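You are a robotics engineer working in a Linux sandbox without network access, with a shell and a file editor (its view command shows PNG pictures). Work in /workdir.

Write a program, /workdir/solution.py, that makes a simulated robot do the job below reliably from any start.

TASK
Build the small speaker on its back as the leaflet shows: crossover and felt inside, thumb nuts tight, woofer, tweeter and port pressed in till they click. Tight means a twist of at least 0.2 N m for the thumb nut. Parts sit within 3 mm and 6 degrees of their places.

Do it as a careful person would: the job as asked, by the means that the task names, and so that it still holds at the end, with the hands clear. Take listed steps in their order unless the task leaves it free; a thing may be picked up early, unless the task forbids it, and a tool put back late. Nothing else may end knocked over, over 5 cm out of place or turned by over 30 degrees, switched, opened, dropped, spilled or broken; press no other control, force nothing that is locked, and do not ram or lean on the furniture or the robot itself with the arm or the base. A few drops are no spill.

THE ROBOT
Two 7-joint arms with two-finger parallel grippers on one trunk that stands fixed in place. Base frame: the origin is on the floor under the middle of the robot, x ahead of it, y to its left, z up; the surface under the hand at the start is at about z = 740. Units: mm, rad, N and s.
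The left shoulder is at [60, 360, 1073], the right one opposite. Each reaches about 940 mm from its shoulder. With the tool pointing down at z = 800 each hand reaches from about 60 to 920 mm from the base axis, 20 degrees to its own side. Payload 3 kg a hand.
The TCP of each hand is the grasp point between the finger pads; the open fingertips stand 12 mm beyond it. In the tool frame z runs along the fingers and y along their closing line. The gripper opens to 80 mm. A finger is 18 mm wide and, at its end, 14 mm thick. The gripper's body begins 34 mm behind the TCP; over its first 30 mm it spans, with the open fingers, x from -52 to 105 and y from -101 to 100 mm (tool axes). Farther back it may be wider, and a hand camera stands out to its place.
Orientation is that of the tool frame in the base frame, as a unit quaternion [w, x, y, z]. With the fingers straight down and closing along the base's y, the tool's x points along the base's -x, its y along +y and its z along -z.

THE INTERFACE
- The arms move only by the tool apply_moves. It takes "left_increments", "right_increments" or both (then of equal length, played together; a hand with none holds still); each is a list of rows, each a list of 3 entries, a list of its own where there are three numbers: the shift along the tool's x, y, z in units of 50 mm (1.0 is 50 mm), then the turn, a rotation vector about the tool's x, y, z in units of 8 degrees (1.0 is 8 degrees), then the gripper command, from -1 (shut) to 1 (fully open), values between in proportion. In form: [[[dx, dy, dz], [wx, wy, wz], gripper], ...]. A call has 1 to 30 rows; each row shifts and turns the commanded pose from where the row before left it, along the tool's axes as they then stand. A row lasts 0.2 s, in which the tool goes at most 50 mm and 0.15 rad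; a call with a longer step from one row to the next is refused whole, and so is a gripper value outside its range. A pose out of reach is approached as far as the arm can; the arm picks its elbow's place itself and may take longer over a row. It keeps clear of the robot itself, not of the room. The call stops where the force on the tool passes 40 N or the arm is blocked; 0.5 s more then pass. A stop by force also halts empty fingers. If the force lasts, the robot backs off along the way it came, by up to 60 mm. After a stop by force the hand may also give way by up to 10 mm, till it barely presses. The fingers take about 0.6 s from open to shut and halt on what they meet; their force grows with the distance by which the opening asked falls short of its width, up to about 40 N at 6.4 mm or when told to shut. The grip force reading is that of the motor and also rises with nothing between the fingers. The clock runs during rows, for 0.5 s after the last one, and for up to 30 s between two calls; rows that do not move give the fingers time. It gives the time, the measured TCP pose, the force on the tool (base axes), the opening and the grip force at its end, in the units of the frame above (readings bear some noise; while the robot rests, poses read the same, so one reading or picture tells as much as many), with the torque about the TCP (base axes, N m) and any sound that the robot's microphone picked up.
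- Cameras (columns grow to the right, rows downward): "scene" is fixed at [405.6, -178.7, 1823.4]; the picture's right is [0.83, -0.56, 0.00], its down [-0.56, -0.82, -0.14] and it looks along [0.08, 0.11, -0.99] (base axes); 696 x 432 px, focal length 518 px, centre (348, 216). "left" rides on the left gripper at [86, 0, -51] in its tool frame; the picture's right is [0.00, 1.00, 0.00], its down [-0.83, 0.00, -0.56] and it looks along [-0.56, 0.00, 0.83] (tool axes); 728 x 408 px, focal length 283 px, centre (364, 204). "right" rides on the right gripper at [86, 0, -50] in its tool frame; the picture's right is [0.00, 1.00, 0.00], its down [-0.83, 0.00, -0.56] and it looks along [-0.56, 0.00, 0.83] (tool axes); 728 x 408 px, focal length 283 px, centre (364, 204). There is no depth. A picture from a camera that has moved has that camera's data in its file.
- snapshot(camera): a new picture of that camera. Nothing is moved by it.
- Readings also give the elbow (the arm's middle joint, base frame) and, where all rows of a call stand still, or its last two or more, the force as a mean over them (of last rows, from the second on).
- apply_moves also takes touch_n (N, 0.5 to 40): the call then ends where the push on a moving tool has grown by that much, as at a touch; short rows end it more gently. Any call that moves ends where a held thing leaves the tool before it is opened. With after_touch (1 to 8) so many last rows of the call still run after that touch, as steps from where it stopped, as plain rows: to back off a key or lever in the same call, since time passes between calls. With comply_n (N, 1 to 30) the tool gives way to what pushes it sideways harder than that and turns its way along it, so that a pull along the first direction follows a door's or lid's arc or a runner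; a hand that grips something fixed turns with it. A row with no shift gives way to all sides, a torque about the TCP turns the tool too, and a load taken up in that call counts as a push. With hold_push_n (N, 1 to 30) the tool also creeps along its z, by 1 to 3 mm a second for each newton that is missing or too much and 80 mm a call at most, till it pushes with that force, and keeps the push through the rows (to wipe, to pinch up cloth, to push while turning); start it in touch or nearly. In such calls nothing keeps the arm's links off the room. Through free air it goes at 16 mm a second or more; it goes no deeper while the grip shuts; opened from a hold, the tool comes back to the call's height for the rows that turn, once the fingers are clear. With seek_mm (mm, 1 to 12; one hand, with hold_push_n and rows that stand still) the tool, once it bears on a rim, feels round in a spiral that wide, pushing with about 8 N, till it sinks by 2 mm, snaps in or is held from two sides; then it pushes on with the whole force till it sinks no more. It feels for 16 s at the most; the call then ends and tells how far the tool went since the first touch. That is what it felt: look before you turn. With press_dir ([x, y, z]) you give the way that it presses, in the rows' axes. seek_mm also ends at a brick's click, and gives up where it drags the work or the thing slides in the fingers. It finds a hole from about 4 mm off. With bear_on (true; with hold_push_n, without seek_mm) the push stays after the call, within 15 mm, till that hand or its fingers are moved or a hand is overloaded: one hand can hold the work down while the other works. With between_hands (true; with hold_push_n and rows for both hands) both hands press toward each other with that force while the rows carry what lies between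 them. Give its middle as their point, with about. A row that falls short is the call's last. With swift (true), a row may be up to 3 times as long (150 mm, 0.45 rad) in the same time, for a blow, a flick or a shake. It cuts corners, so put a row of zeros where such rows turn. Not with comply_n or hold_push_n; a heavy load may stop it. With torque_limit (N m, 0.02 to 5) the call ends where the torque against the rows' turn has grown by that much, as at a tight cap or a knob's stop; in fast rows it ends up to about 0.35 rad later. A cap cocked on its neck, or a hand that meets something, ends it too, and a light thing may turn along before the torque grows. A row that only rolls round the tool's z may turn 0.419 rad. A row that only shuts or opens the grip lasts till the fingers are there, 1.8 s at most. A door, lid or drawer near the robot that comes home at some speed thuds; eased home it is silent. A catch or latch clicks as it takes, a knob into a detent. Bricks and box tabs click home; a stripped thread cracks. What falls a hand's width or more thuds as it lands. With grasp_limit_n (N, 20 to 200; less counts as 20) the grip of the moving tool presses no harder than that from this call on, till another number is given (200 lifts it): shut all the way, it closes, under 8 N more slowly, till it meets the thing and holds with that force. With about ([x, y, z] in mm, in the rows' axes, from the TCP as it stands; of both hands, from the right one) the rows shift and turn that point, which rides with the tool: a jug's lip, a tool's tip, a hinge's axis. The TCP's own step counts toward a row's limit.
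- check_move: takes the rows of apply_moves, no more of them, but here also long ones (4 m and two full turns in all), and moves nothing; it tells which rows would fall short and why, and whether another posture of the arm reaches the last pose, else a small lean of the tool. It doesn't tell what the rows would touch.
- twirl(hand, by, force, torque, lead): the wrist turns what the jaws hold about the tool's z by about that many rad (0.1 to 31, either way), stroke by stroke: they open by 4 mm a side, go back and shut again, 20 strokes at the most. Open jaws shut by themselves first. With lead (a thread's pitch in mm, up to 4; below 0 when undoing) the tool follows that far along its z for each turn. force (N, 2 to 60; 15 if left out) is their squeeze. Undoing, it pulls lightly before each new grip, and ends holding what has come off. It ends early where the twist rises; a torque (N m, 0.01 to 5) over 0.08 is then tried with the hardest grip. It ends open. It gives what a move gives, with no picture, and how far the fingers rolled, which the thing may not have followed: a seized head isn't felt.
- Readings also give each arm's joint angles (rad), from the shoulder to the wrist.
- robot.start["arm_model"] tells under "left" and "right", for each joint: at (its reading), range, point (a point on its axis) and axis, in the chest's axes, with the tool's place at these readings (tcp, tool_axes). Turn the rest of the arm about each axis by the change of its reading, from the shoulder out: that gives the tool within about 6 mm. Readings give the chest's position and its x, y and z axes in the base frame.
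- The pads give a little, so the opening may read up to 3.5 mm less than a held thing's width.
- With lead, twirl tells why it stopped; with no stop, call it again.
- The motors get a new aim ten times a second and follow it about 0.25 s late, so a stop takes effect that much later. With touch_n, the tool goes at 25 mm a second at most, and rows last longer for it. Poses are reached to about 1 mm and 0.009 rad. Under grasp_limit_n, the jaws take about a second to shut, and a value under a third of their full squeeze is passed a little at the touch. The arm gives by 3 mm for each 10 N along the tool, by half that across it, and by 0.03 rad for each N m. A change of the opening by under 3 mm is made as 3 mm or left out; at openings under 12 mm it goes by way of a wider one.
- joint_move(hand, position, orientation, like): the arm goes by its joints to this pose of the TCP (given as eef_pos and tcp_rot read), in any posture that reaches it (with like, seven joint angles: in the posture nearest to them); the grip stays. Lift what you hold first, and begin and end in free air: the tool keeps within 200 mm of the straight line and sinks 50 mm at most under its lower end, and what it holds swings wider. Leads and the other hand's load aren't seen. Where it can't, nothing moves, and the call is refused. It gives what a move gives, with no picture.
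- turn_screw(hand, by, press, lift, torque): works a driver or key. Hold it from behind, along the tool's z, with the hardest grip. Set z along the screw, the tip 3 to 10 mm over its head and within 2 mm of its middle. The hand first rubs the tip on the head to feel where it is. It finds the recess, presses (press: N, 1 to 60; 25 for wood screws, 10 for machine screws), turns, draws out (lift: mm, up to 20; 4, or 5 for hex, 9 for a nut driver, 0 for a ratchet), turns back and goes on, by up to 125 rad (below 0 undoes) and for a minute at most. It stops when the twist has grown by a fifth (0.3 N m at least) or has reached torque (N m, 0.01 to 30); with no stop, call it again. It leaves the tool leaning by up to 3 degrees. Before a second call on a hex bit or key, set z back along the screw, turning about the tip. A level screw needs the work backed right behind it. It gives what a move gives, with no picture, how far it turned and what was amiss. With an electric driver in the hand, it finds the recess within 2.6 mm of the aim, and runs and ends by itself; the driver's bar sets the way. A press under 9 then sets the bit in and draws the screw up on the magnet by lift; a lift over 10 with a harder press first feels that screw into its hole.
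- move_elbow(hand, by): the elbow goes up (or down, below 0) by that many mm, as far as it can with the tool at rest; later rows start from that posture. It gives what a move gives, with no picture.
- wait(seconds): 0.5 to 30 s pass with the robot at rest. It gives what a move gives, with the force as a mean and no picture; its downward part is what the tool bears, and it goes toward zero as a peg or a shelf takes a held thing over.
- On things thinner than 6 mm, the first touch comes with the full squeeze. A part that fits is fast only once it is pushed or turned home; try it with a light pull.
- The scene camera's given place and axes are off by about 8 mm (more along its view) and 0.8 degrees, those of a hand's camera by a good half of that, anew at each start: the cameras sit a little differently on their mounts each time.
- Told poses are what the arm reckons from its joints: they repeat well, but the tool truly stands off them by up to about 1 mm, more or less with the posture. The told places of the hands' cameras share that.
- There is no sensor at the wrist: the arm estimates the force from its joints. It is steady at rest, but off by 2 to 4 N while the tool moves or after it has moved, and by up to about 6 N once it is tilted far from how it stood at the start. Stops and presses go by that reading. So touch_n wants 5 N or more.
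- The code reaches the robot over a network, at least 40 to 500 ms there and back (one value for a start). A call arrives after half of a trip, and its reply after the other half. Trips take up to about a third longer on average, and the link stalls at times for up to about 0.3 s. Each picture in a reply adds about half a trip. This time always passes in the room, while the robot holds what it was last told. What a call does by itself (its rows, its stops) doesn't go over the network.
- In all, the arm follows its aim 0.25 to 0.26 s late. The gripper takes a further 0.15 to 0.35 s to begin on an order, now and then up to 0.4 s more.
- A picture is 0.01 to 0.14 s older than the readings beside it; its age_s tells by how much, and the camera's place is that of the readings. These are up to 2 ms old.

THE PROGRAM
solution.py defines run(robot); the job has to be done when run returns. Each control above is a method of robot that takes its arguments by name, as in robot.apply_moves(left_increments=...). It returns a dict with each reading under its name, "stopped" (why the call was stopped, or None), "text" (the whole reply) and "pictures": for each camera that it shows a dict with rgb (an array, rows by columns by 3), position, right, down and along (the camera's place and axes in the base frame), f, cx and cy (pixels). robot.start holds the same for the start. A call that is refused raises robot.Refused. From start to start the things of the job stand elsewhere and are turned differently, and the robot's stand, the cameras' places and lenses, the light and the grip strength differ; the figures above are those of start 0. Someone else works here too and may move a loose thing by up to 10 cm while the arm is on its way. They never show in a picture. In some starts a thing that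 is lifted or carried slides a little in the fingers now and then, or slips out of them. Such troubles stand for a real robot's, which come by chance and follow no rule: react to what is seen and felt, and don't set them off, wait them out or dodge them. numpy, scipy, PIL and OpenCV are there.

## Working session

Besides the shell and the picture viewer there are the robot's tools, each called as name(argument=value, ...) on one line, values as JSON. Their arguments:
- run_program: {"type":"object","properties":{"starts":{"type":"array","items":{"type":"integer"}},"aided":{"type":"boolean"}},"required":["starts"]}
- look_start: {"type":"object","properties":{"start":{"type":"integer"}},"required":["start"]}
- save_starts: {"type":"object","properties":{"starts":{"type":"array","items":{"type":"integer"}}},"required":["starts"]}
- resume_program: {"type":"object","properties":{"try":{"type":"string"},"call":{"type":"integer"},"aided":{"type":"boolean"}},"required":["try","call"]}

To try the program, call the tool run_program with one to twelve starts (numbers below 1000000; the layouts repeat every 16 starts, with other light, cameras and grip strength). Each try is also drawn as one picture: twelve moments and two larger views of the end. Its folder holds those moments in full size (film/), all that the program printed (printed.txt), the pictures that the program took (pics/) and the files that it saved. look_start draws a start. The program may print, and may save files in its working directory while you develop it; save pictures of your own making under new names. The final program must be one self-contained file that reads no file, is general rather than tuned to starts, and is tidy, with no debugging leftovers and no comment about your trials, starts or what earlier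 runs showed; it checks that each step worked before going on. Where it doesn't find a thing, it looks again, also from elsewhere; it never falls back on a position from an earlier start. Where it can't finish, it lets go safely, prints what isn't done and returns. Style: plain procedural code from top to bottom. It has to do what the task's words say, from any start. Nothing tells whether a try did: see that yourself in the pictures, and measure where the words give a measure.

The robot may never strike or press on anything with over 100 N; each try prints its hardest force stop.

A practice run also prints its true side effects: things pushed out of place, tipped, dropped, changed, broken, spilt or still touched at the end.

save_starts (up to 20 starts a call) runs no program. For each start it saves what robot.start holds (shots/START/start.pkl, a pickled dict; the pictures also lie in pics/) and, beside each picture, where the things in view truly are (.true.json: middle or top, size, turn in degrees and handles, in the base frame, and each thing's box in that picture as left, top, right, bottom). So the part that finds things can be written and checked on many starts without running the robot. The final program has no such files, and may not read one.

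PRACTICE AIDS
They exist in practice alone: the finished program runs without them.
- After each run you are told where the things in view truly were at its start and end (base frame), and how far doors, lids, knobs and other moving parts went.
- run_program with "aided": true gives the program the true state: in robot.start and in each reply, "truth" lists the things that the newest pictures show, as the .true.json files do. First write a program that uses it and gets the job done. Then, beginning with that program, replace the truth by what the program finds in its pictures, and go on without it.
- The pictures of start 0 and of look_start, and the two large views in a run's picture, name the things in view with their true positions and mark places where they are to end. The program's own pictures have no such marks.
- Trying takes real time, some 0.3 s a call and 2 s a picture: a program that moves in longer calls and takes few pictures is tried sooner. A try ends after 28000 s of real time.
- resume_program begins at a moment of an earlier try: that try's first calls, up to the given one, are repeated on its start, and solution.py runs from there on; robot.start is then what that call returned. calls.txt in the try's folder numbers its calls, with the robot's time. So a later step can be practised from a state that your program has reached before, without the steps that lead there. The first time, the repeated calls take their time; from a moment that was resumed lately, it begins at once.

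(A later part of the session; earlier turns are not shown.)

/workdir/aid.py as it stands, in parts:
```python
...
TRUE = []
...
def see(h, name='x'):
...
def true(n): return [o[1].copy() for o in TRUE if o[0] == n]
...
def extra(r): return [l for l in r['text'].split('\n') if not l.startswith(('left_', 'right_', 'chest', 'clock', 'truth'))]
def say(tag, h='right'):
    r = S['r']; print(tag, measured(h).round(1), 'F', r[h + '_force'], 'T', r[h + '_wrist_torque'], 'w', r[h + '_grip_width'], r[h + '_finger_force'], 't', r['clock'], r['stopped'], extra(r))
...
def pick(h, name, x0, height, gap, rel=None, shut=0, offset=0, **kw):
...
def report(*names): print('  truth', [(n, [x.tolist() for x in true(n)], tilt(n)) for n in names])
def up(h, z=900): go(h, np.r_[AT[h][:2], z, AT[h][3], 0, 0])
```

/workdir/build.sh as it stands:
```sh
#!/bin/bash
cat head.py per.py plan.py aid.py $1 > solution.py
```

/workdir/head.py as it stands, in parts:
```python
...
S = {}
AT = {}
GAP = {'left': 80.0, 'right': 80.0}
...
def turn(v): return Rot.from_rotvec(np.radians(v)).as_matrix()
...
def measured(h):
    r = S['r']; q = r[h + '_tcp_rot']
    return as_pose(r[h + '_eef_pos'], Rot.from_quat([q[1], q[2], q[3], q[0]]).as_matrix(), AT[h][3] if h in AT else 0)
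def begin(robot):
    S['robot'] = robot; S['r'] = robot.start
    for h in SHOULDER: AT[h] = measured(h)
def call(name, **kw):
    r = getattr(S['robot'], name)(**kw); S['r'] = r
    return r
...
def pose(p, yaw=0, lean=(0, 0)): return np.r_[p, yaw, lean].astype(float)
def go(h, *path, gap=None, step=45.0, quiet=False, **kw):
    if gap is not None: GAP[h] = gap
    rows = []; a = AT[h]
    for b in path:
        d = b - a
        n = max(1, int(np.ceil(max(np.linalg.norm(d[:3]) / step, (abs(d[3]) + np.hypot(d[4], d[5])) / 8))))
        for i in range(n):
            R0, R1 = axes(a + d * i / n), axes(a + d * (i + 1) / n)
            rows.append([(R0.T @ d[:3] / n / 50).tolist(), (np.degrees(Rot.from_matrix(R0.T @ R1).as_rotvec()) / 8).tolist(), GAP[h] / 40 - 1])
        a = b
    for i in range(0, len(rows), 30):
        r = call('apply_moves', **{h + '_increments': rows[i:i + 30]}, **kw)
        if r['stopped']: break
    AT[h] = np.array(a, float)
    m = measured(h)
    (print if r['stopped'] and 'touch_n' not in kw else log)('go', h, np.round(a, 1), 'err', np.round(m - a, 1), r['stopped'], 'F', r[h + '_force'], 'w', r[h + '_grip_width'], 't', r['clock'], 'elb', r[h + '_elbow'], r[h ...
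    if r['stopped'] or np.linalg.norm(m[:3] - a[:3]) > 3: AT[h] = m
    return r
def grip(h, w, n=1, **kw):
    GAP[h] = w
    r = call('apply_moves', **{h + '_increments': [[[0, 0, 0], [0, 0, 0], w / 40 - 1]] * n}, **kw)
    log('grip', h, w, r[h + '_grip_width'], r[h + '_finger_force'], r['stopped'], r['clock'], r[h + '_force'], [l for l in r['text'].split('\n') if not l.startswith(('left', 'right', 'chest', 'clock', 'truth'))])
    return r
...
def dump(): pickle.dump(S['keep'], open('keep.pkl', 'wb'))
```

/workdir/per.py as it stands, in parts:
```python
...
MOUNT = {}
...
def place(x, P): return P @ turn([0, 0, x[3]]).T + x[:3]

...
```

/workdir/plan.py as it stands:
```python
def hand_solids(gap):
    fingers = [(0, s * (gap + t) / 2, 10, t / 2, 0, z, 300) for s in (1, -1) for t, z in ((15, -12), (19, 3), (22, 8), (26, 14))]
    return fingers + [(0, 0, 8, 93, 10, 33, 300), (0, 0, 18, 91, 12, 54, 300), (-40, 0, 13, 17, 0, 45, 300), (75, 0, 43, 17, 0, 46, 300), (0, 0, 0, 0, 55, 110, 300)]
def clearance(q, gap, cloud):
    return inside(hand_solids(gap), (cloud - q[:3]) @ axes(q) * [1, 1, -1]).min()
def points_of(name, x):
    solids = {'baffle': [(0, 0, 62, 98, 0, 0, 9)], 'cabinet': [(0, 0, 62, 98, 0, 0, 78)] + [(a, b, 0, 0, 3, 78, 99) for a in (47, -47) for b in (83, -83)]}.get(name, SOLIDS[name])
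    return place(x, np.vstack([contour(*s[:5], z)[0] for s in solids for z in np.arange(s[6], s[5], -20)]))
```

resume_program(try="016_start14", call=89, aided=true)

```text
start 14: the program ran to its end; ended at 271 s after 11 calls; force stops 0; side effects: none; picture: runs/017_start14/film.png
truly, at the start (base frame, mm): speaker cabinet middle [668.0, -210.0, 789.0], turned -90.0 degrees; crossover board middle [655.0, -67.0, 754.0], turned -95.0 degrees; felt block middle [757.0, -62.0, 753.0], turned -71.0 degrees; baffle board middle [690.0, -405.0, 766.0], turned -80.0 degrees; woofer middle [628.0, 40.0, 759.0], turned 59.0 degrees; tweeter middle [718.0, 29.0, 752.0], turned 140.0 degrees; port tube middle [428.0, -44.0, 758.0], turned 75.0 degrees; thumb nut middle [503.0, -285.0, 747.0], turned 118.0 degrees; thumb nut middle [481.0, -64.0, 747.0], turned 119.0 degrees; thumb nut middle [448.0, -419.0, 747.0], turned 108.0 degrees; thumb nut middle [438.0, -202.0, 747.0], turned 89.0 degrees; short glass valve middle [641.0, 205.0, 788.0], turned -90.0 degrees; metal valve middle [703.0, 145.0, 779.0], turned -90.0 degrees; transformer module middle [703.0, 205.0, 775.0], turned -90.0 degrees; control knob middle [572.0, 181.0, 754.0], turned -90.0 degrees; short glass valve middle [703.0, 265.0, 788.0], turned -90.0 degrees
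truly, at the end (base frame, mm): speaker cabinet middle [664.0, -215.0, 789.0], turned -91.0 degrees; felt block middle [613.0, -214.0, 765.0], turned -91.0 degrees; baffle board middle [658.0, -215.0, 822.0], turned -91.0 degrees; woofer middle [628.0, 40.0, 759.0], turned 59.0 degrees; tweeter middle [718.0, 29.0, 752.0], turned 140.0 degrees; port tube middle [428.0, -44.0, 758.0], turned 75.0 degrees; thumb nut middle [574.0, -260.0, 834.0], turned 156.0 degrees; thumb nut middle [481.0, -64.0, 747.0], turned 119.0 degrees; thumb nut middle [448.0, -419.0, 747.0], turned 108.0 degrees; thumb nut middle [438.0, -202.0, 747.0], turned 89.0 degrees; baffle rest middle [669.0, -409.0, 751.0], turned -80.0 degrees; leaflet middle [934.0, -200.0, 873.0], turned -90.0 degrees; control knob middle [572.0, 275.0, 754.0], turned -90.0 degrees; lamp lens middle [572.0, 134.0, 754.0], turned -90.0 degrees; control knob middle [572.0, 228.0, 754.0], turned -90.0 degrees; preamp chassis middle [650.0, 505.0, 792.0], turned -90.0 degrees
9.0, 827.0, 161.0], [481.0, -64.0, 740.0, 119.0], [448.0, -419.0, 740.0, 108.0], [438.0, -202.0, 740.0, 89.0]], [0, 0, 0, 0]), ('cabinet', [[658.0009138290617, -213.8952855613763, 740.0, -91.0]], [0])]
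orce: 0.0
left_joint angles: [0.007, -0.667, -0.112, 2.665, -0.077, 1.141, -0.049]
left_elbow: [-70.8, 370.0, 1371.9]
right_eef_pos: [574.5, -259.3, 841.8]
right_tcp_rot: [-0.003, 0.911, 0.412, -0.012]
right_force: [-1.2, -0.9, -1.1]
right_mean force: [-1.68, -1.18, -0.69]
right_wrist_torque: [0.08, -0.09, 0.1]
right_grip_width: 35.9
right_finger_force: 0.0
right_joint angles: [1.011, 0.478, -0.782, 2.265, 0.586, 0.632, 2.079]
right_elbow: [214.0, -224.0, 1325.9]
chest position: [0.2, 0.1, 1073.1]
chest axes: [[1.0, 0.0, 0.0], [0.0, 1.0, 0.0], [0.0, 0.0, 1.0]]
fingers rolled: 17.977
strokes: 7
grip [ 574.2 -259.1  841.7 -131.3   -1.4   -0.3] F [-2.5, -0.3, -1.2] T [0.13, -0.01, 0.08] w 22.3 45.3 t 259.7 None ["right joints allow a turn about the tool's z of: [0.349, -6.283]"]
t [ 574.6 -259.8  841.7 -131.8   -1.3   -0.1] F [-2.3, -0.4, -1.8] T [0.05, 0.01, 0.14] w 22.3 44.4 t 261.2 None ["right joints allow a turn about the tool's z of: [0.175, -6.283]"]
t [ 574.6 -259.8  841.7 -132.8   -1.3   -0.2] F [-0.6, -0.2, -2.0] T [-0.02, 0.1, 0.06] w 22.3 45.2 t 262.8 None ["right joints allow a turn about the tool's z of: [0.175, -6.283]"]
t [ 574.6 -259.9  841.7 -133.3   -1.3   -0.2] F [-0.8, -0.2, -1.9] T [-0.01, 0.08, -0.02] w 22.3 45.3 t 264.3 None ["right joints allow a turn about the tool's z of: [0.175, -6.283]"]
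t [ 574.5 -259.8  841.7 -134.2   -1.3   -0.2] F [-1.4, -0.8, -2.0] T [0.04, 0.17, -0.07] w 22.3 45.3 t 265.8 None ["right joints allow a turn about the tool's z of: [0.175, -6.283]"]
t [ 574.4 -259.8  841.7 -135.2   -1.3   -0.2] F [-1.5, -0.8, -2.1] T [0.06, 0.14, 0.08] w 22.3 45.0 t 267.4 None ["right joints allow a turn about the tool's z of: [0.175, -6.283]"]
t [ 574.3 -259.6  841.7 -136.1   -1.3   -0.2] F [-4.3, -2.4, -1.9] T [0.14, 0.12, 0.02] w 22.3 45.0 t 268.9 None ["right joints allow a turn about the tool's z of: [0.175, -6.283]"]
  truth [('nut', [[574.0, -260.0, 827.0, 156.0], [481.0, -64.0, 740.0, 119.0], [448.0, -419.0, 740.0, 108.0], [438.0, -202.0, 740.0, 89.0]], [0, 0, 0, 0]), ('cabinet', [[658.0009138290617, -214.8952855613763, 740.0, -91.0]], [0])]
open [ 574.4 -259.6  841.7 -136.1   -1.3   -0.2] F [-1.4, -0.7, -1.8] T [0.06, 0.07, -0.05] w 40.4 0.1 t 270.6 None ["right joints allow a turn about the tool's z of: [0.175, -6.283]"]
```

```bash
cd /workdir; cat runs/017*/printed.txt | cut -c1-400
```

```text
twirl [ 574.5 -259.3  841.8 -131.3   -1.4   -0.3] F [-1.2, -0.9, -1.1] T [0.08, -0.09, 0.1] w 35.9 0.0 t 257.9 None ['fingers rolled: 17.977', 'strokes: 7']
  truth [('nut', [[574.0, -259.0, 827.0, 161.0], [481.0, -64.0, 740.0, 119.0], [448.0, -419.0, 740.0, 108.0], [438.0, -202.0, 740.0, 89.0]], [0, 0, 0, 0]), ('cabinet', [[658.0009138290617, -213.8952855613763, 740.0, -91.0]], [0])]
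orce: 0.0
left_joint angles: [0.007, -0.667, -0.112, 2.665, -0.077, 1.141, -0.049]
left_elbow: [-70.8, 370.0, 1371.9]
right_eef_pos: [574.5, -259.3, 841.8]
right_tcp_rot: [-0.003, 0.911, 0.412, -0.012]
right_force: [-1.2, -0.9, -1.1]
right_mean force: [-1.68, -1.18, -0.69]
right_wrist_torque: [0.08, -0.09, 0.1]
right_grip_width: 35.9
right_finger_force: 0.0
right_joint angles: [1.011, 0.478, -0.782, 2.265, 0.586, 0.632, 2.079]
right_elbow: [214.0, -224.0, 1325.9]
chest position: [0.2, 0.1, 1073.1]
chest axes: [[1.0, 0.0, 0.0], [0.0, 1.0, 0.0], [0.0, 0.0, 1.0]]
fingers rolled: 17.977
strokes: 7
grip [ 574.2 -259.1  841.7 -131.3   -1.4   -0.3] F [-2.5, -0.3, -1.2] T [0.13, -0.01, 0.08] w 22.3 45.3 t 259.7 None ["right joints allow a turn about the tool's z of: [0.349, -6.283]"]
t [ 574.6 -259.8  841.7 -131.8   -1.3   -0.1] F [-2.3, -0.4, -1.8] T [0.05, 0.01, 0.14] w 22.3 44.4 t 261.2 None ["right joints allow a turn about the tool's z of: [0.175, -6.283]"]
t [ 574.6 -259.8  841.7 -132.8   -1.3   -0.2] F [-0.6, -0.2, -2.0] T [-0.02, 0.1, 0.06] w 22.3 45.2 t 262.8 None ["right joints allow a turn about the tool's z of: [0.175, -6.283]"]
t [ 574.6 -259.9  841.7 -133.3   -1.3   -0.2] F [-0.8, -0.2, -1.9] T [-0.01, 0.08, -0.02] w 22.3 45.3 t 264.3 None ["right joints allow a turn about the tool's z of: [0.175, -6.283]"]
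t [ 574.5 -259.8  841.7 -134.2   -1.3   -0.2] F [-1.4, -0.8, -2.0] T [0.04, 0.17, -0.07] w 22.3 45.3 t 265.8 None ["right joints allow a turn about the tool's z of: [0.175, -6.283]"]
t [ 574.4 -259.8  841.7 -135.2   -1.3   -0.2] F [-1.5, -0.8, -2.1] T [0.06, 0.14, 0.08] w 22.3 45.0 t 267.4 None ["right joints allow a turn about the tool's z of: [0.175, -6.283]"]
t [ 574.3 -259.6  841.7 -136.1   -1.3   -0.2] F [-4.3, -2.4, -1.9] T [0.14, 0.12, 0.02] w 22.3 45.0 t 268.9 None ["right joints allow a turn about the tool's z of: [0.175, -6.283]"]
  truth [('nut', [[574.0, -260.0, 827.0, 156.0], [481.0, -64.0, 740.0, 119.0], [448.0, -419.0, 740.0, 108.0], [438.0, -202.0, 740.0, 89.0]], [0, 0, 0, 0]), ('cabinet', [[658.0009138290617, -214.8952855613763, 740.0, -91.0]], [0])]
open [ 574.4 -259.6  841.7 -136.1   -1.3   -0.2] F [-1.4, -0.7, -1.8] T [0.06, 0.07, -0.05] w 40.4 0.1 t 270.6 None ["right joints allow a turn about the tool's z of: [0.175, -6.283]"]
```

```bash
cd /workdir
cat > e2.py <<'E'
def roll(h, deg, step=24, **kw):
    n=int(np.ceil(abs(deg)/step))
    r=call('apply_moves', **{h+'_increments':[[[0,0,0],[0,0,-deg/n/8],GAP[h]/40-1]]*n}, **kw)
    AT[h][3]+=deg
    if r['stopped']: AT[h][3]=measured(h)[3]; AT[h]=measured(h)
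    return r
def s2(tag,h='right'):
    r=S['r']; print(tag, measured(h).round(1), 'F', r[h + '_force'], 'T', r[h + '_wrist_torque'], 'w', r[h + '_grip_width'], r[h + '_finger_force'], 't', r['clock'], r['stopped'], [l for l in extra(r) if not l.startswith(('right joints','stopped'))])
def tr():
    TRUE[:]=[]; see('right'); print('    ', [x for x in true('nut') if x[2]>800], true('cabinet'))
def run(robot):
    begin(robot); h='right'; GAP[h]=34; MOUNT[h]=np.array([ 0.91, -3.27, -0.63, -0.45, -0.08,  0.39])
    go(h, pose([579.2,-258,843.5]))
    for k in range(7):
        roll(h, 90-AT[h][3]); s2('back')
        grip(h, 20); s2('grip')
        r=roll(h, -210, torque_limit=0.25); s2('turn'); tr()
        if r['stopped']: break
        grip(h, 34); go(h, AT[h]-[0,0,.58,0,0,0])
    grip(h,0); s2('hard')
    for k in range(14):
        roll(h,-3); s2('t')
        if k%3==2: tr()
    grip(h,40); s2('open'); tr()
    dump()
E
./build.sh e2.py
```

```text
(no output)
```

resume_program(try="016_start14", call=89, aided=true)

```text
start 14: the program ran to its end; ended at 246 s after 44 calls; force stops 0; side effects: none; picture: runs/018_start14/film.png
truly, at the start (base frame, mm): speaker cabinet middle [668.0, -210.0, 789.0], turned -90.0 degrees; crossover board middle [655.0, -67.0, 754.0], turned -95.0 degrees; felt block middle [757.0, -62.0, 753.0], turned -71.0 degrees; baffle board middle [690.0, -405.0, 766.0], turned -80.0 degrees; woofer middle [628.0, 40.0, 759.0], turned 59.0 degrees; tweeter middle [718.0, 29.0, 752.0], turned 140.0 degrees; port tube middle [428.0, -44.0, 758.0], turned 75.0 degrees; thumb nut middle [503.0, -285.0, 747.0], turned 118.0 degrees; thumb nut middle [481.0, -64.0, 747.0], turned 119.0 degrees; thumb nut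 middle [448.0, -419.0, 747.0], turned 108.0 degrees; thumb nut middle [438.0, -202.0, 747.0], turned 89.0 degrees; short glass valve middle [641.0, 205.0, 788.0], turned -90.0 degrees; metal valve middle [703.0, 145.0, 779.0], turned -90.0 degrees; transformer module middle [703.0, 205.0, 775.0], turned -90.0 degrees; control knob middle [572.0, 181.0, 754.0], turned -90.0 degrees; short glass valve middle [703.0, 265.0, 788.0], turned -90.0 degrees
truly, at the end (base frame, mm): speaker cabinet middle [669.0, -211.0, 789.0], turned -91.0 degrees; crossover board middle [709.0, -211.0, 770.0], turned -91.0 degrees; baffle board middle [663.0, -212.0, 822.0], turned -91.0 degrees; woofer middle [628.0, 40.0, 759.0], turned 59.0 degrees; tweeter middle [718.0, 29.0, 752.0], turned 140.0 degrees; port tube middle [428.0, -44.0, 758.0], turned 75.0 degrees; thumb nut middle [579.0, -257.0, 835.0], turned 97.0 degrees; thumb nut middle [481.0, -64.0, 747.0], turned 119.0 degrees; thumb nut middle [448.0, -419.0, 747.0], turned 108.0 degrees; thumb nut middle [438.0, -202.0, 747.0], turned 89.0 degrees; baffle rest middle [669.0, -409.0, 751.0], turned -80.0 degrees; leaflet middle [934.0, -200.0, 873.0], turned -90.0 degrees; control knob middle [572.0, 275.0, 754.0], turned -90.0 degrees; lamp lens middle [572.0, 134.0, 754.0], turned -90.0 degrees; control knob middle [572.0, 228.0, 754.0], turned -90.0 degrees; preamp chassis middle [650.0, 505.0, 792.0], turned -90.0 degrees
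7.9 t 228.1 stopped in row 4 (right hand): the torque grew by the amount asked; the commanded pose is now the measured one []
     [array([ 579., -257.,  828.,  139.])] [array([ 663. , -210.9,  740. ,  -91. ])]
hard [ 579.  -257.5  842.1   26.2    0.1   -0.2] F [-1.0, -0.6, -1.2] T [0.1, -0.04, 0.12] w 22.3 43.1 t 229.8 None []
t [ 579.1 -257.5  842.1   23.4    0.    -0.2] F [-0.6, -0.3, -1.5] T [0.06, -0.08, -0.02] w 22.3 43.5 t 230.7 None []
t [ 579.  -257.5  842.1   20.2    0.    -0.2] F [-1.0, -1.1, 0.0] T [0.0, -0.06, 0.08] w 22.3 43.4 t 231.6 None []
t [ 579.  -257.4  842.1   17.4    0.    -0.2] F [-1.4, -1.2, -0.9] T [0.14, -0.12, 0.07] w 22.3 43.5 t 232.6 None []
     [array([ 579., -257.,  828.,  130.])] [array([ 663. , -210.9,  740. ,  -91. ])]
t [ 579.  -257.4  842.    14.4    0.    -0.2] F [-0.2, -1.0, -0.4] T [0.12, 0.06, 0.02] w 22.3 42.8 t 233.9 None []
t [ 579.  -257.4  842.    11.4    0.    -0.1] F [-0.8, -2.0, -0.1] T [0.4, -0.06, -0.03] w 22.3 43.2 t 234.8 None []
t [ 579.  -257.4  842.     8.5    0.    -0.1] F [-1.2, -1.8, -0.6] T [0.21, -0.1, 0.0] w 22.3 43.3 t 235.7 None []
     [array([ 579., -257.,  828.,  121.])] [array([ 663. , -210.9,  740. ,  -91. ])]
t [ 579.  -257.4  842.     5.     0.    -0.1] F [-0.7, -0.8, -0.5] T [0.11, -0.01, 0.02] w 22.3 43.3 t 237.1 None []
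t [ 579.  -257.4  842.     2.5    0.    -0.1] F [-1.0, 0.0, -1.0] T [0.12, 0.14, 0.04] w 22.3 43.1 t 238.0 None []
t [ 579.  -257.4  842.    -0.8   -0.    -0.1] F [-0.2, -0.5, -0.4] T [0.28, 0.08, 0.04] w 22.3 43.2 t 238.9 None []
     [array([ 579., -257.,  828.,  112.])] [array([ 663. , -210.9,  740. ,  -91. ])]
t [ 579.  -257.4  842.    -3.7   -0.    -0.1] F [-0.3, -0.2, -0.7] T [0.12, 0.24, -0.01] w 22.3 43.5 t 240.2 None []
t [ 579.  -257.4  842.    -6.8   -0.    -0.1] F [0.1, 0.7, -0.7] T [0.06, 0.17, -0.02] w 22.3 43.1 t 241.2 None []
t [ 579.  -257.3  842.    -9.4   -0.    -0.1] F [-1.5, -0.1, -0.9] T [0.08, -0.01, -0.03] w 22.3 43.3 t 242.1 None []
     [array([ 579., -257.,  828.,  103.])] [array([ 663. , -210.9,  740. ,  -91. ])]
t [ 579.1 -257.3  842.   -12.7    0.1   -0.1] F [-1.3, -0.8, -0.7] T [0.13, -0.03, 0.06] w 22.3 43.5 t 243.4 None []
t [ 579.1 -257.3  842.   -15.5    0.1   -0.1] F [-0.8, -0.5, -0.9] T [0.12, 0.12, 0.1] w 22.3 43.2 t 244.3 None []
open [ 579.  -257.3  841.9  -15.5   -0.    -0.1] F [-1.3, -0.4, -0.8] T [0.14, 0.0, 0.03] w 40.4 0.0 t 245.7 None []
     [array([ 579., -257.,  828.,   97.])] [array([ 663. , -210.9,  740. ,  -91. ])]
```

```bash
cd /workdir; cat runs/018*/printed.txt | cut -c1-260
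```

```text
back [ 579.2 -257.4  843.5   90.3   -0.     0.2] F [-0.1, -0.6, -1.6] T [0.0, -0.08, -0.13] w 32.9 0.0 t 196.6 None []
grip [ 578.7 -257.4  843.1   90.2    0.2    0. ] F [0.1, -0.2, -1.4] T [-0.07, -0.08, 0.09] w 22.9 17.6 t 197.7 None []
turn [ 577.9 -258.2  842.8 -120.4    0.1   -0.1] F [-2.8, -2.7, -1.3] T [0.2, 0.15, 0.03] w 22.9 18.4 t 200.2 None []
     [array([ 578., -257.,  829.,  -98.])] [array([ 662. , -210.9,  740. ,  -91. ])]
back [ 578.7 -257.3  842.9   90.6    0.3   -0.2] F [0.0, -1.0, -1.4] T [0.11, 0.19, 0.06] w 33.9 0.1 t 205.4 None []
grip [ 578.6 -257.7  842.9   90.2    0.3   -0.2] F [0.0, -0.4, -1.3] T [0.02, 0.06, 0.13] w 24.1 22.0 t 206.7 None []
turn [ 578.7 -258.3  842.3 -120.1    0.     0. ] F [-2.8, -3.2, -1.3] T [0.34, 0.13, 0.05] w 24.1 21.7 t 209.2 None []
     [array([ 579., -258.,  829.,   51.])] [array([ 662., -212.,  740.,  -90.])]
back [ 578.6 -257.4  842.5   90.6    0.    -0. ] F [-0.3, -0.3, -1.0] T [0.04, 0.15, -0.05] w 34.0 0.1 t 214.2 None []
grip [ 578.5 -257.6  842.6   90.1    0.    -0. ] F [-2.7, -2.7, -0.5] T [0.1, 0.12, 0.0] w 24.3 21.5 t 215.6 None []
turn [ 578.1 -257.6  842.4 -120.2    0.     0. ] F [-5.6, -3.2, 0.0] T [0.29, -0.11, -0.02] w 24.1 21.8 t 219.3 None []
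     [array([ 578., -257.,  828., -157.])] [array([ 662. , -210.9,  740. ,  -91. ])]
back [ 579.5 -257.1  841.8   90.8    0.3    0.2] F [0.9, -0.3, -1.2] T [-0.05, 0.12, -0.11] w 34.0 0.0 t 224.9 None []
grip [ 579.2 -257.6  842.1   90.3    0.2   -0.1] F [0.2, -1.0, -1.2] T [-0.04, -0.06, -0.07] w 22.8 18.1 t 226.2 None []
turn [ 579.  -257.5  842.1   26.2    0.2   -0.2] F [-0.6, -0.2, -0.9] T [0.09, -0.05, 0.12] w 22.8 17.9 t 228.1 stopped in row 4 (right hand): the torque grew by the amount asked; the commanded pose is now the measured one []
     [array([ 579., -257.,  828.,  139.])] [array([ 663. , -210.9,  740. ,  -91. ])]
hard [ 579.  -257.5  842.1   26.2    0.1   -0.2] F [-1.0, -0.6, -1.2] T [0.1, -0.04, 0.12] w 22.3 43.1 t 229.8 None []
t [ 579.1 -257.5  842.1   23.4    0.    -0.2] F [-0.6, -0.3, -1.5] T [0.06, -0.08, -0.02] w 22.3 43.5 t 230.7 None []
t [ 579.  -257.5  842.1   20.2    0.    -0.2] F [-1.0, -1.1, 0.0] T [0.0, -0.06, 0.08] w 22.3 43.4 t 231.6 None []
t [ 579.  -257.4  842.1   17.4    0.    -0.2] F [-1.4, -1.2, -0.9] T [0.14, -0.12, 0.07] w 22.3 43.5 t 232.6 None []
     [array([ 579., -257.,  828.,  130.])] [array([ 663. , -210.9,  740. ,  -91. ])]
t [ 579.  -257.4  842.    14.4    0.    -0.2] F [-0.2, -1.0, -0.4] T [0.12, 0.06, 0.02] w 22.3 42.8 t 233.9 None []
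t [ 579.  -257.4  842.    11.4    0.    -0.1] F [-0.8, -2.0, -0.1] T [0.4, -0.06, -0.03] w 22.3 43.2 t 234.8 None []
t [ 579.  -257.4  842.     8.5    0.    -0.1] F [-1.2, -1.8, -0.6] T [0.21, -0.1, 0.0] w 22.3 43.3 t 235.7 None []
     [array([ 579., -257.,  828.,  121.])] [array([ 663. , -210.9,  740. ,  -91. ])]
t [ 579.  -257.4  842.     5.     0.    -0.1] F [-0.7, -0.8, -0.5] T [0.11, -0.01, 0.02] w 22.3 43.3 t 237.1 None []
t [ 579.  -257.4  842.     2.5    0.    -0.1] F [-1.0, 0.0, -1.0] T [0.12, 0.14, 0.04] w 22.3 43.1 t 238.0 None []
t [ 579.  -257.4  842.    -0.8   -0.    -0.1] F [-0.2, -0.5, -0.4] T [0.28, 0.08, 0.04] w 22.3 43.2 t 238.9 None []
     [array([ 579., -257.,  828.,  112.])] [array([ 663. , -210.9,  740. ,  -91. ])]
t [ 579.  -257.4  842.    -3.7   -0.    -0.1] F [-0.3, -0.2, -0.7] T [0.12, 0.24, -0.01] w 22.3 43.5 t 240.2 None []
t [ 579.  -257.4  842.    -6.8   -0.    -0.1] F [0.1, 0.7, -0.7] T [0.06, 0.17, -0.02] w 22.3 43.1 t 241.2 None []
t [ 579.  -257.3  842.    -9.4   -0.    -0.1] F [-1.5, -0.1, -0.9] T [0.08, -0.01, -0.03] w 22.3 43.3 t 242.1 None []
     [array([ 579., -257.,  828.,  103.])] [array([ 663. , -210.9,  740. ,  -91. ])]
t [ 579.1 -257.3  842.   -12.7    0.1   -0.1] F [-1.3, -0.8, -0.7] T [0.13, -0.03, 0.06] w 22.3 43.5 t 243.4 None []
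t [ 579.1 -257.3  842.   -15.5    0.1   -0.1] F [-0.8, -0.5, -0.9] T [0.12, 0.12, 0.1] w 22.3 43.2 t 244.3 None []
open [ 579.  -257.3  841.9  -15.5   -0.    -0.1] F [-1.3, -0.4, -0.8] T [0.14, 0.0, 0.03] w 40.4 0.0 t 245.7 None []
     [array([ 579., -257.,  828.,   97.])] [array([ 663. , -210.9,  740. ,  -91. ])]
```

```bash
cd /workdir && python - <<'E'
s=open('e2.py').read()
s=s[:s.index('def run')]+'''def run(robot):
    begin(robot); h='right'; GAP[h]=34; MOUNT[h]=np.array([ 0.91, -3.27, -0.63, -0.45, -0.08,  0.39])
    go(h, pose([579.2,-258,843.5]))
    for k in range(5):
        roll(h, 90-AT[h][3])
        grip(h, 20)
        r=roll(h, -210 if k<4 else -180, torque_limit=0.4); s2('turn')
        grip(h, 34); go(h, AT[h]-[0,0,.58,0,0,0])
    roll(h, 90-AT[h][3]);tr()
    grip(h,0); s2('hard')
    for k in range(30):
        r=roll(h,-5); s2('t')
        if k%3==2: tr()
        if abs(r['right_wrist_torque'][2])>1.2: break
    grip(h,40); s2('open'); tr()
    dump()
'''
open('e2.py','w').write(s)
E
./build.sh e2.py
```

```text
(no output)
```

resume_program(try="016_start14", call=89, aided=true)

```text
start 14: the program ran to its end; ended at 277 s after 71 calls; force stops 0; side effects: none; picture: runs/019_start14/film.png
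truly, at the start (base frame, mm): speaker cabinet middle [668.0, -210.0, 789.0], turned -90.0 degrees; crossover board middle [655.0, -67.0, 754.0], turned -95.0 degrees; felt block middle [757.0, -62.0, 753.0], turned -71.0 degrees; baffle board middle [690.0, -405.0, 766.0], turned -80.0 degrees; woofer middle [628.0, 40.0, 759.0], turned 59.0 degrees; tweeter middle [718.0, 29.0, 752.0], turned 140.0 degrees; port tube middle [428.0, -44.0, 758.0], turned 75.0 degrees; thumb nut middle [503.0, -285.0, 747.0], turned 118.0 degrees; thumb nut middle [481.0, -64.0, 747.0], turned 119.0 degrees; thumb nut middle [448.0, -419.0, 747.0], turned 108.0 degrees; thumb nut middle [438.0, -202.0, 747.0], turned 89.0 degrees; short glass valve middle [641.0, 205.0, 788.0], turned -90.0 degrees; metal valve middle [703.0, 145.0, 779.0], turned -90.0 degrees; transformer module middle [703.0, 205.0, 775.0], turned -90.0 degrees; control knob middle [572.0, 181.0, 754.0], turned -90.0 degrees; short glass valve middle [703.0, 265.0, 788.0], turned -90.0 degrees
truly, at the end (base frame, mm): speaker cabinet middle [666.0, -306.0, 789.0], turned -148.0 degrees; crossover board middle [688.0, -340.0, 770.0], turned -148.0 degrees; baffle board middle [663.0, -302.0, 822.0], turned -148.0 degrees; woofer middle [628.0, 40.0, 759.0], turned 59.0 degrees; tweeter middle [718.0, 29.0, 752.0], turned 140.0 degrees; port tube middle [428.0, -44.0, 758.0], turned 75.0 degrees; thumb nut middle [579.0, -256.0, 834.0], turned 16.0 degrees; thumb nut middle [481.0, -64.0, 747.0], turned 119.0 degrees; thumb nut middle [448.0, -419.0, 747.0], turned 108.0 degrees; thumb nut middle [438.0, -202.0, 747.0], turned 89.0 degrees; baffle rest middle [611.0, -471.0, 751.0], turned -75.0 degrees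; leaflet middle [934.0, -200.0, 873.0], turned -90.0 degrees; control knob middle [572.0, 275.0, 754.0], turned -90.0 degrees; lamp lens middle [572.0, 134.0, 754.0], turned -90.0 degrees; control knob middle [572.0, 228.0, 754.0], turned -90.0 degrees; preamp chassis middle [650.0, 505.0, 792.0], turned -90.0 degrees
12, 0.4] w 22.6 44.7 t 258.4 None []
     [array([ 578., -257.,  827.,   84.])] [array([ 662. , -211.9,  740. ,  -91. ])]
t [ 578.8 -256.5  840.    11.1    0.1    0. ] F [-2.7, -0.1, -0.1] T [0.23, 0.09, 0.5] w 22.6 45.3 t 259.7 None []
t [ 579.2 -256.8  840.     5.7    0.     0. ] F [-2.7, 0.6, -1.6] T [0.27, 0.02, 0.5] w 22.6 44.9 t 260.6 None []
t [ 579.3 -256.7  840.     0.5    0.     0. ] F [-0.4, 2.3, -1.2] T [-0.14, 0.12, 0.46] w 22.6 45.0 t 261.6 None []
     [array([ 578., -257.,  827.,   70.])] [array([ 667.06, -221.16,  740.  ,  -98.  ])]
t [ 579.2 -256.7  840.    -4.2    0.     0. ] F [-0.8, 2.6, -0.6] T [0.06, -0.01, 0.42] w 22.6 45.3 t 262.9 None []
t [ 579.2 -256.5  840.    -9.5    0.     0. ] F [0.4, 0.0, -1.5] T [0.11, 0.06, 0.31] w 22.6 45.3 t 263.8 None []
t [ 579.4 -257.5  840.   -14.6    0.1   -0. ] F [2.5, -1.1, -1.0] T [0.17, 0.03, 0.38] w 22.6 44.9 t 264.8 None []
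     [array([ 579., -257.,  827.,   56.])] [array([ 672.36, -241.95,  740.  , -110.  ])]
t [ 578.9 -256.2  840.1  -19.5    0.     0.1] F [0.3, -0.4, 0.0] T [0.02, 0.03, 0.33] w 22.6 44.9 t 266.1 None []
t [ 578.8 -257.9  839.9  -24.5    0.     0. ] F [-1.4, 0.8, -0.4] T [0.22, 0.17, 0.45] w 22.6 45.2 t 267.0 None []
t [ 578.7 -257.4  839.9  -29.3    0.     0. ] F [-1.2, 0.3, -0.6] T [0.28, -0.04, 0.34] w 22.8 44.8 t 267.9 None []
     [array([ 578., -257.,  827.,   42.])] [array([ 672.97, -262.73,  740.  , -123.  ])]
t [ 578.9 -257.   839.8  -34.3    0.     0. ] F [-2.9, 1.6, 1.0] T [0.02, 0.02, 0.37] w 22.9 44.9 t 269.2 None []
t [ 579.2 -256.4  840.   -39.3    0.1   -0. ] F [-0.4, 0.7, -0.5] T [0.03, -0.07, 0.19] w 22.9 44.9 t 270.2 None []
t [ 579.5 -257.5  840.   -44.2    0.1   -0. ] F [-1.9, 0.2, 0.8] T [-0.01, 0.05, 0.58] w 22.9 45.7 t 271.1 None []
     [array([ 579., -257.,  827.,   29.])] [array([ 670.83, -283.68,  740.  , -136.  ])]
t [ 579.3 -256.6  840.1  -49.3    0.1   -0. ] F [2.2, 0.1, -1.0] T [-0.28, 0.05, 0.19] w 23.2 44.9 t 272.4 None []
t [ 578.9 -257.1  840.   -54.3    0.1   -0.1] F [-3.7, 0.7, 1.1] T [0.01, 0.13, 0.16] w 23.2 45.3 t 273.4 None []
t [ 579.3 -256.8  840.   -59.5    0.     0. ] F [1.6, 0.3, -0.1] T [0.09, -0.01, 0.52] w 23.2 45.6 t 274.4 None []
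     [array([ 579., -256.,  827.,   16.])] [array([ 662.82, -300.91,  740.  , -148.  ])]
open [ 579.1 -256.8  839.9  -60.     0.     0. ] F [-0.3, -0.3, -0.1] T [-0.01, -0.03, 0.14] w 40.4 0.0 t 276.1 None []
     [array([ 579., -256.,  827.,   16.])] [array([ 662.82, -300.91,  740.  , -148.  ])]
```

```bash
cd /workdir; cat runs/019*/printed.txt | cut -c1-260 | head -30
```

```text
turn [ 578.  -257.9  843.2 -120.3    0.1    0.1] F [-3.8, -3.6, 1.3] T [0.22, 0.04, 0.11] w 22.9 18.4 t 200.9 None []
turn [ 578.8 -258.2  842.4 -120.3    0.1   -0.1] F [-3.4, -2.3, -0.1] T [0.05, 0.17, 0.05] w 24.1 22.3 t 210.0 None []
turn [ 578.1 -258.2  841.6 -120.3   -0.1   -0.1] F [-0.7, -1.5, -0.9] T [0.05, 0.29, -0.07] w 24.3 22.0 t 218.6 None []
turn [ 578.8 -258.2  841.5 -120.3    0.1    0.1] F [-2.4, -2.1, -0.3] T [0.1, 0.11, 0.06] w 22.9 18.4 t 227.4 None []
turn [ 577.8 -258.   840.7  -90.3   -0.2    0. ] F [-3.7, -3.2, -1.3] T [0.18, 0.07, -0.06] w 24.1 22.6 t 235.9 None []
     [array([ 578., -257.,  827.,  169.])] [array([ 662. , -211.9,  740. ,  -91. ])]
hard [ 578.4 -257.   840.    90.2    0.2    0.1] F [-2.6, 0.8, -0.2] T [0.09, 0.24, 0.04] w 23.6 44.5 t 242.6 None []
t [ 578.4 -257.2  840.    85.     0.1    0.1] F [-3.4, 1.0, 0.3] T [0.17, -0.04, -0.01] w 23.4 45.2 t 243.8 None []
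t [ 578.5 -257.2  840.    80.     0.     0.2] F [-2.1, -0.3, 0.2] T [0.2, 0.12, 0.15] w 23.2 44.7 t 244.7 None []
t [ 578.7 -257.9  840.3   75.     0.     0.2] F [-2.5, -1.0, -0.6] T [0.15, 0.07, 0.02] w 22.6 45.1 t 245.6 None []
     [array([ 579., -258.,  827.,  142.])] [array([ 662. , -211.9,  740. ,  -91. ])]
t [ 578.7 -257.9  840.3   70.2    0.1    0.1] F [-0.7, -1.4, -2.0] T [0.15, 0.16, 0.0] w 22.6 45.2 t 246.9 None []
t [ 578.7 -258.   840.3   65.3    0.     0.2] F [-0.6, -0.9, -0.5] T [0.12, 0.01, 0.1] w 22.6 45.1 t 247.8 None []
t [ 578.8 -258.   840.3   60.3    0.1    0.1] F [-0.7, -0.9, -2.1] T [0.01, 0.02, -0.13] w 22.6 44.6 t 248.8 None []
     [array([ 579., -258.,  827.,  128.])] [array([ 662. , -211.9,  740. ,  -91. ])]
t [ 578.8 -258.   840.2   55.3    0.1    0.1] F [-1.3, 0.6, -1.0] T [-0.04, 0.02, 0.01] w 22.6 45.0 t 250.1 None []
t [ 578.8 -258.   840.2   50.1    0.1    0. ] F [-0.1, -0.9, -0.4] T [0.15, -0.15, 0.04] w 22.6 44.9 t 251.0 None []
t [ 578.9 -258.1  840.2   45.3    0.1    0. ] F [0.7, 0.1, -0.7] T [-0.03, 0.05, 0.04] w 22.6 45.0 t 252.0 None []
     [array([ 579., -258.,  827.,  113.])] [array([ 662. , -211.9,  740. ,  -91. ])]
t [ 578.9 -258.1  840.2   40.2    0.1    0. ] F [-1.5, -0.7, 1.5] T [-0.1, -0.01, 0.06] w 22.6 45.1 t 253.3 None []
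t [ 578.9 -258.1  840.2   35.4    0.1    0. ] F [-1.5, -3.5, 0.1] T [0.26, 0.18, 0.11] w 22.6 45.6 t 254.2 None []
t [ 578.9 -258.   840.2   30.5    0.1    0. ] F [-1.0, -1.1, -1.9] T [0.15, -0.04, 0.15] w 22.6 45.3 t 255.1 None []
     [array([ 579., -258.,  827.,   98.])] [array([ 662. , -211.9,  740. ,  -91. ])]
t [ 578.7 -257.6  840.2   25.7    0.     0. ] F [-4.2, -2.3, 0.5] T [0.1, -0.07, 0.22] w 22.6 44.6 t 256.4 None []
t [ 578.8 -257.6  840.2   20.6    0.     0. ] F [-0.4, -1.4, -0.6] T [0.13, 0.21, 0.33] w 22.6 45.3 t 257.4 None []
t [ 578.7 -257.5  840.2   15.7    0.1    0. ] F [0.0, -1.3, -1.8] T [0.39, 0.12, 0.4] w 22.6 44.7 t 258.4 None []
     [array([ 578., -257.,  827.,   84.])] [array([ 662. , -211.9,  740. ,  -91. ])]
t [ 578.8 -256.5  840.    11.1    0.1    0. ] F [-2.7, -0.1, -0.1] T [0.23, 0.09, 0.5] w 22.6 45.3 t 259.7 None []
t [ 579.2 -256.8  840.     5.7    0.     0. ] F [-2.7, 0.6, -1.6] T [0.27, 0.02, 0.5] w 22.6 44.9 t 260.6 None []
t [ 579.3 -256.7  840.     0.5    0.     0. ] F [-0.4, 2.3, -1.2] T [-0.14, 0.12, 0.46] w 22.6 45.0 t 261.6 None []
```

```bash
cd /workdir
cat > e2.py <<'E'
def run(robot):
    begin(robot); h='right'; MOUNT[h]=np.array([ 0.91, -3.27, -0.63, -0.45, -0.08,  0.39])
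    go(h, pose([560,-120,1000])); see(h)
    for name, top, y, gap in (('port',36,12.2,50),('woofer',38,-44,80),('tweeter',22,58,62)):
        off, dyaw = pick(h, name, true(name)[0], top+6, gap)
        b=true('baffle')[0]; yaw=0
        p = place(b, np.array([0, y, 0])) - turn([0, 0, yaw]) @ off
        go(h, pose([p[0], p[1], 900], yaw), pose([p[0], p[1], 832-off[2]], yaw)); see(h, 'over'); report(name)
        go(h, pose([p[0], p[1], 835], yaw), touch_n=6, step=4); say('touch'); see(h, 'in'); report(name)
        for k in range(9):
            r=go(h, AT[h]-[0,0,1.5,0,0,0]); print('   ', measured(h)[:3], r[h+'_force'], r['stopped'], [l for l in extra(r) if 'joints' not in l])
            AT[h][2]=min(AT[h][2], S.get('z',1e9)-1.5) if k else AT[h][2]; S['z']=AT[h][2]
            if r[h+'_force'][2]>30 or r['stopped']: break
        see(h,'in'); report(name)
        grip(h,gap); up(h); see(h,'after'); report(name,'cabinet')
    dump()
E
python - <<'E'
s=open('head.py').read()
s=s.replace("if r['stopped'] or np.linalg.norm(m[:3] - a[:3]) > 3: AT[h] = m","if r['stopped'] or np.linalg.norm(m[:3] - a[:3]) > 15: AT[h] = m")
open('head.py','w').write(s)
E
./build.sh e2.py
```

```text
(no output)
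```

resume_program(try="015_start14", call=66, aided=true)

```text
start 14: the program ran to its end; ended at 174 s after 77 calls; force stops 0; side effects: none; picture: runs/020_start14/film.png
truly, at the start (base frame, mm): speaker cabinet middle [668.0, -210.0, 789.0], turned -90.0 degrees; crossover board middle [655.0, -67.0, 754.0], turned -95.0 degrees; felt block middle [757.0, -62.0, 753.0], turned -71.0 degrees; baffle board middle [690.0, -405.0, 766.0], turned -80.0 degrees; woofer middle [628.0, 40.0, 759.0], turned 59.0 degrees; tweeter middle [718.0, 29.0, 752.0], turned 140.0 degrees; port tube middle [428.0, -44.0, 758.0], turned 75.0 degrees; thumb nut middle [503.0, -285.0, 747.0], turned 118.0 degrees; thumb nut middle [481.0, -64.0, 747.0], turned 119.0 degrees; thumb nut middle [448.0, -419.0, 747.0], turned 108.0 degrees; thumb nut middle [438.0, -202.0, 747.0], turned 89.0 degrees; short glass valve middle [641.0, 205.0, 788.0], turned -90.0 degrees; metal valve middle [703.0, 145.0, 779.0], turned -90.0 degrees; transformer module middle [703.0, 205.0, 775.0], turned -90.0 degrees; control knob middle [572.0, 181.0, 754.0], turned -90.0 degrees; short glass valve middle [703.0, 265.0, 788.0], turned -90.0 degrees
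truly, at the end (base frame, mm): speaker cabinet middle [672.0, -210.0, 789.0], turned -90.0 degrees; crossover board middle [712.0, -210.0, 770.0], turned -90.0 degrees; felt block middle [621.0, -210.0, 765.0], turned -90.0 degrees; baffle board middle [667.0, -211.0, 822.0], turned -90.0 degrees; woofer middle [623.0, -211.0, 816.0], turned 58.0 degrees; tweeter middle [725.0, -211.0, 823.0], turned 140.0 degrees; port tube middle [679.0, -211.0, 817.0], turned 76.0 degrees; thumb nut middle [503.0, -285.0, 747.0], turned 118.0 degrees; thumb nut middle [481.0, -64.0, 747.0], turned 119.0 degrees; thumb nut middle [448.0, -419.0, 747.0], turned 108.0 degrees; thumb nut middle [438.0, -202.0, 747.0], turned 89.0 degrees; leaflet middle [934.0, -200.0, 873.0], turned -90.0 degrees; baffle rest middle [669.0, -409.0, 751.0], turned -80.0 degrees; metal valve middle [703.0, 145.0, 779.0], turned -90.0 degrees; transformer module middle [765.0, 145.0, 780.0], turned -90.0 degrees; control knob middle [572.0, 275.0, 754.0], turned -90.0 degrees
(right hand): the force on the tool changed by as much as was asked; the commanded pose now lies on the row's line, as far along as the tool got"]
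  truth [('woofer', [[623.0, -211.0, 798.0, 58.0]], [0])]
    [ 622.4 -211.   841. ] [-1.7, 0.2, 0.9] None []
    [ 622.5 -211.   840.9] [-2.9, -0.2, 5.5] None []
    [ 622.5 -211.   840.9] [-3.9, -0.5, 7.6] None []
    [ 622.6 -210.9  840.8] [-4.9, -0.7, 10.0] None []
    [ 622.7 -210.9  840.7] [-6.3, -1.2, 13.7] None []
    [ 622.9 -210.8  840.6] [-7.5, -1.8, 16.1] None []
    [ 623.  -210.8  840.3] [-7.2, -0.7, 19.3] None []
    [ 622.5 -211.1  839.6] [-9.5, -3.4, 20.9] None ['heard: snap']
    [ 622.6 -211.1  839.4] [-10.1, -3.5, 22.7] None []
  truth [('woofer', [[623.0, -211.0, 797.0, 58.0]], [0])]
  truth [('woofer', [[622.0, -211.0, 797.0, 58.0]], [0]), ('cabinet', [[666.0, -210.0, 740.0, -90.0]], [0])]
pick tweeter 0 12.0 stretch 683
  seen [ 1.37 -0.75  0.01  0.  ] [ 0.1  -0.99  1.32  0.09]
  grip [718.8  27.5 768.    0.2   0.1   0.1] F [-0.3, -0.2, 0.1] T [0.06, -0.03, -0.05] w 40.5 44.8 t 154.9 None ["right joints allow a turn about the tool's z of: [1.745, -4.538]"]
  held [ -2.38  -0.3  -24.94] 140.61361213928018 w 40.5 [0]
  truth [('tweeter', [[725.0, -211.0, 829.0, 140.0]], [0])]
touch [ 725.6 -211.2  840.3   -0.1    0.1   -0.1] F [-0.8, -0.3, 0.2] T [0.04, 0.16, -0.05] w 40.5 44.6 t 161.3 stopped in row 6 (right hand): the force on the tool changed by as much as was asked; the commanded pose now lies on the row's line, as far along as the tool got ["right joints allow a turn about the tool's z of: [2.269, -4.363]", "stopped in row 6 (right hand): the force on the tool changed by as much as was asked; the commanded pose now lies on the row's line, as far along as the tool got"]
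  truth [('tweeter', [[725.0, -211.0, 812.0, 140.0]], [0])]
    [ 725.7 -211.2  840.2] [-5.3, -1.2, 3.0] None []
    [ 725.8 -211.2  840.2] [-7.4, -1.7, 6.6] None []
    [ 725.8 -211.1  840.1] [-8.5, -1.9, 8.5] None []
    [ 725.8 -211.2  840.1] [-7.7, -1.0, 11.4] None []
    [ 725.8 -211.1  840.1] [-8.7, -1.1, 13.3] None []
    [ 725.8 -211.1  840. ] [-10.4, -1.6, 16.9] None []
    [ 725.9 -211.1  840. ] [-11.1, -1.8, 18.5] None []
    [ 725.5 -210.9  839.2] [-11.6, -2.9, 19.9] None ['heard: snap']
    [ 725.6 -210.9  839.2] [-15.1, -3.6, 22.7] None []
  truth [('tweeter', [[725.0, -211.0, 811.0, 140.0]], [0])]
  truth [('tweeter', [[725.0, -211.0, 811.0, 140.0]], [0]), ('cabinet', [[666.0, -210.0, 740.0, -90.0]], [0])]
```

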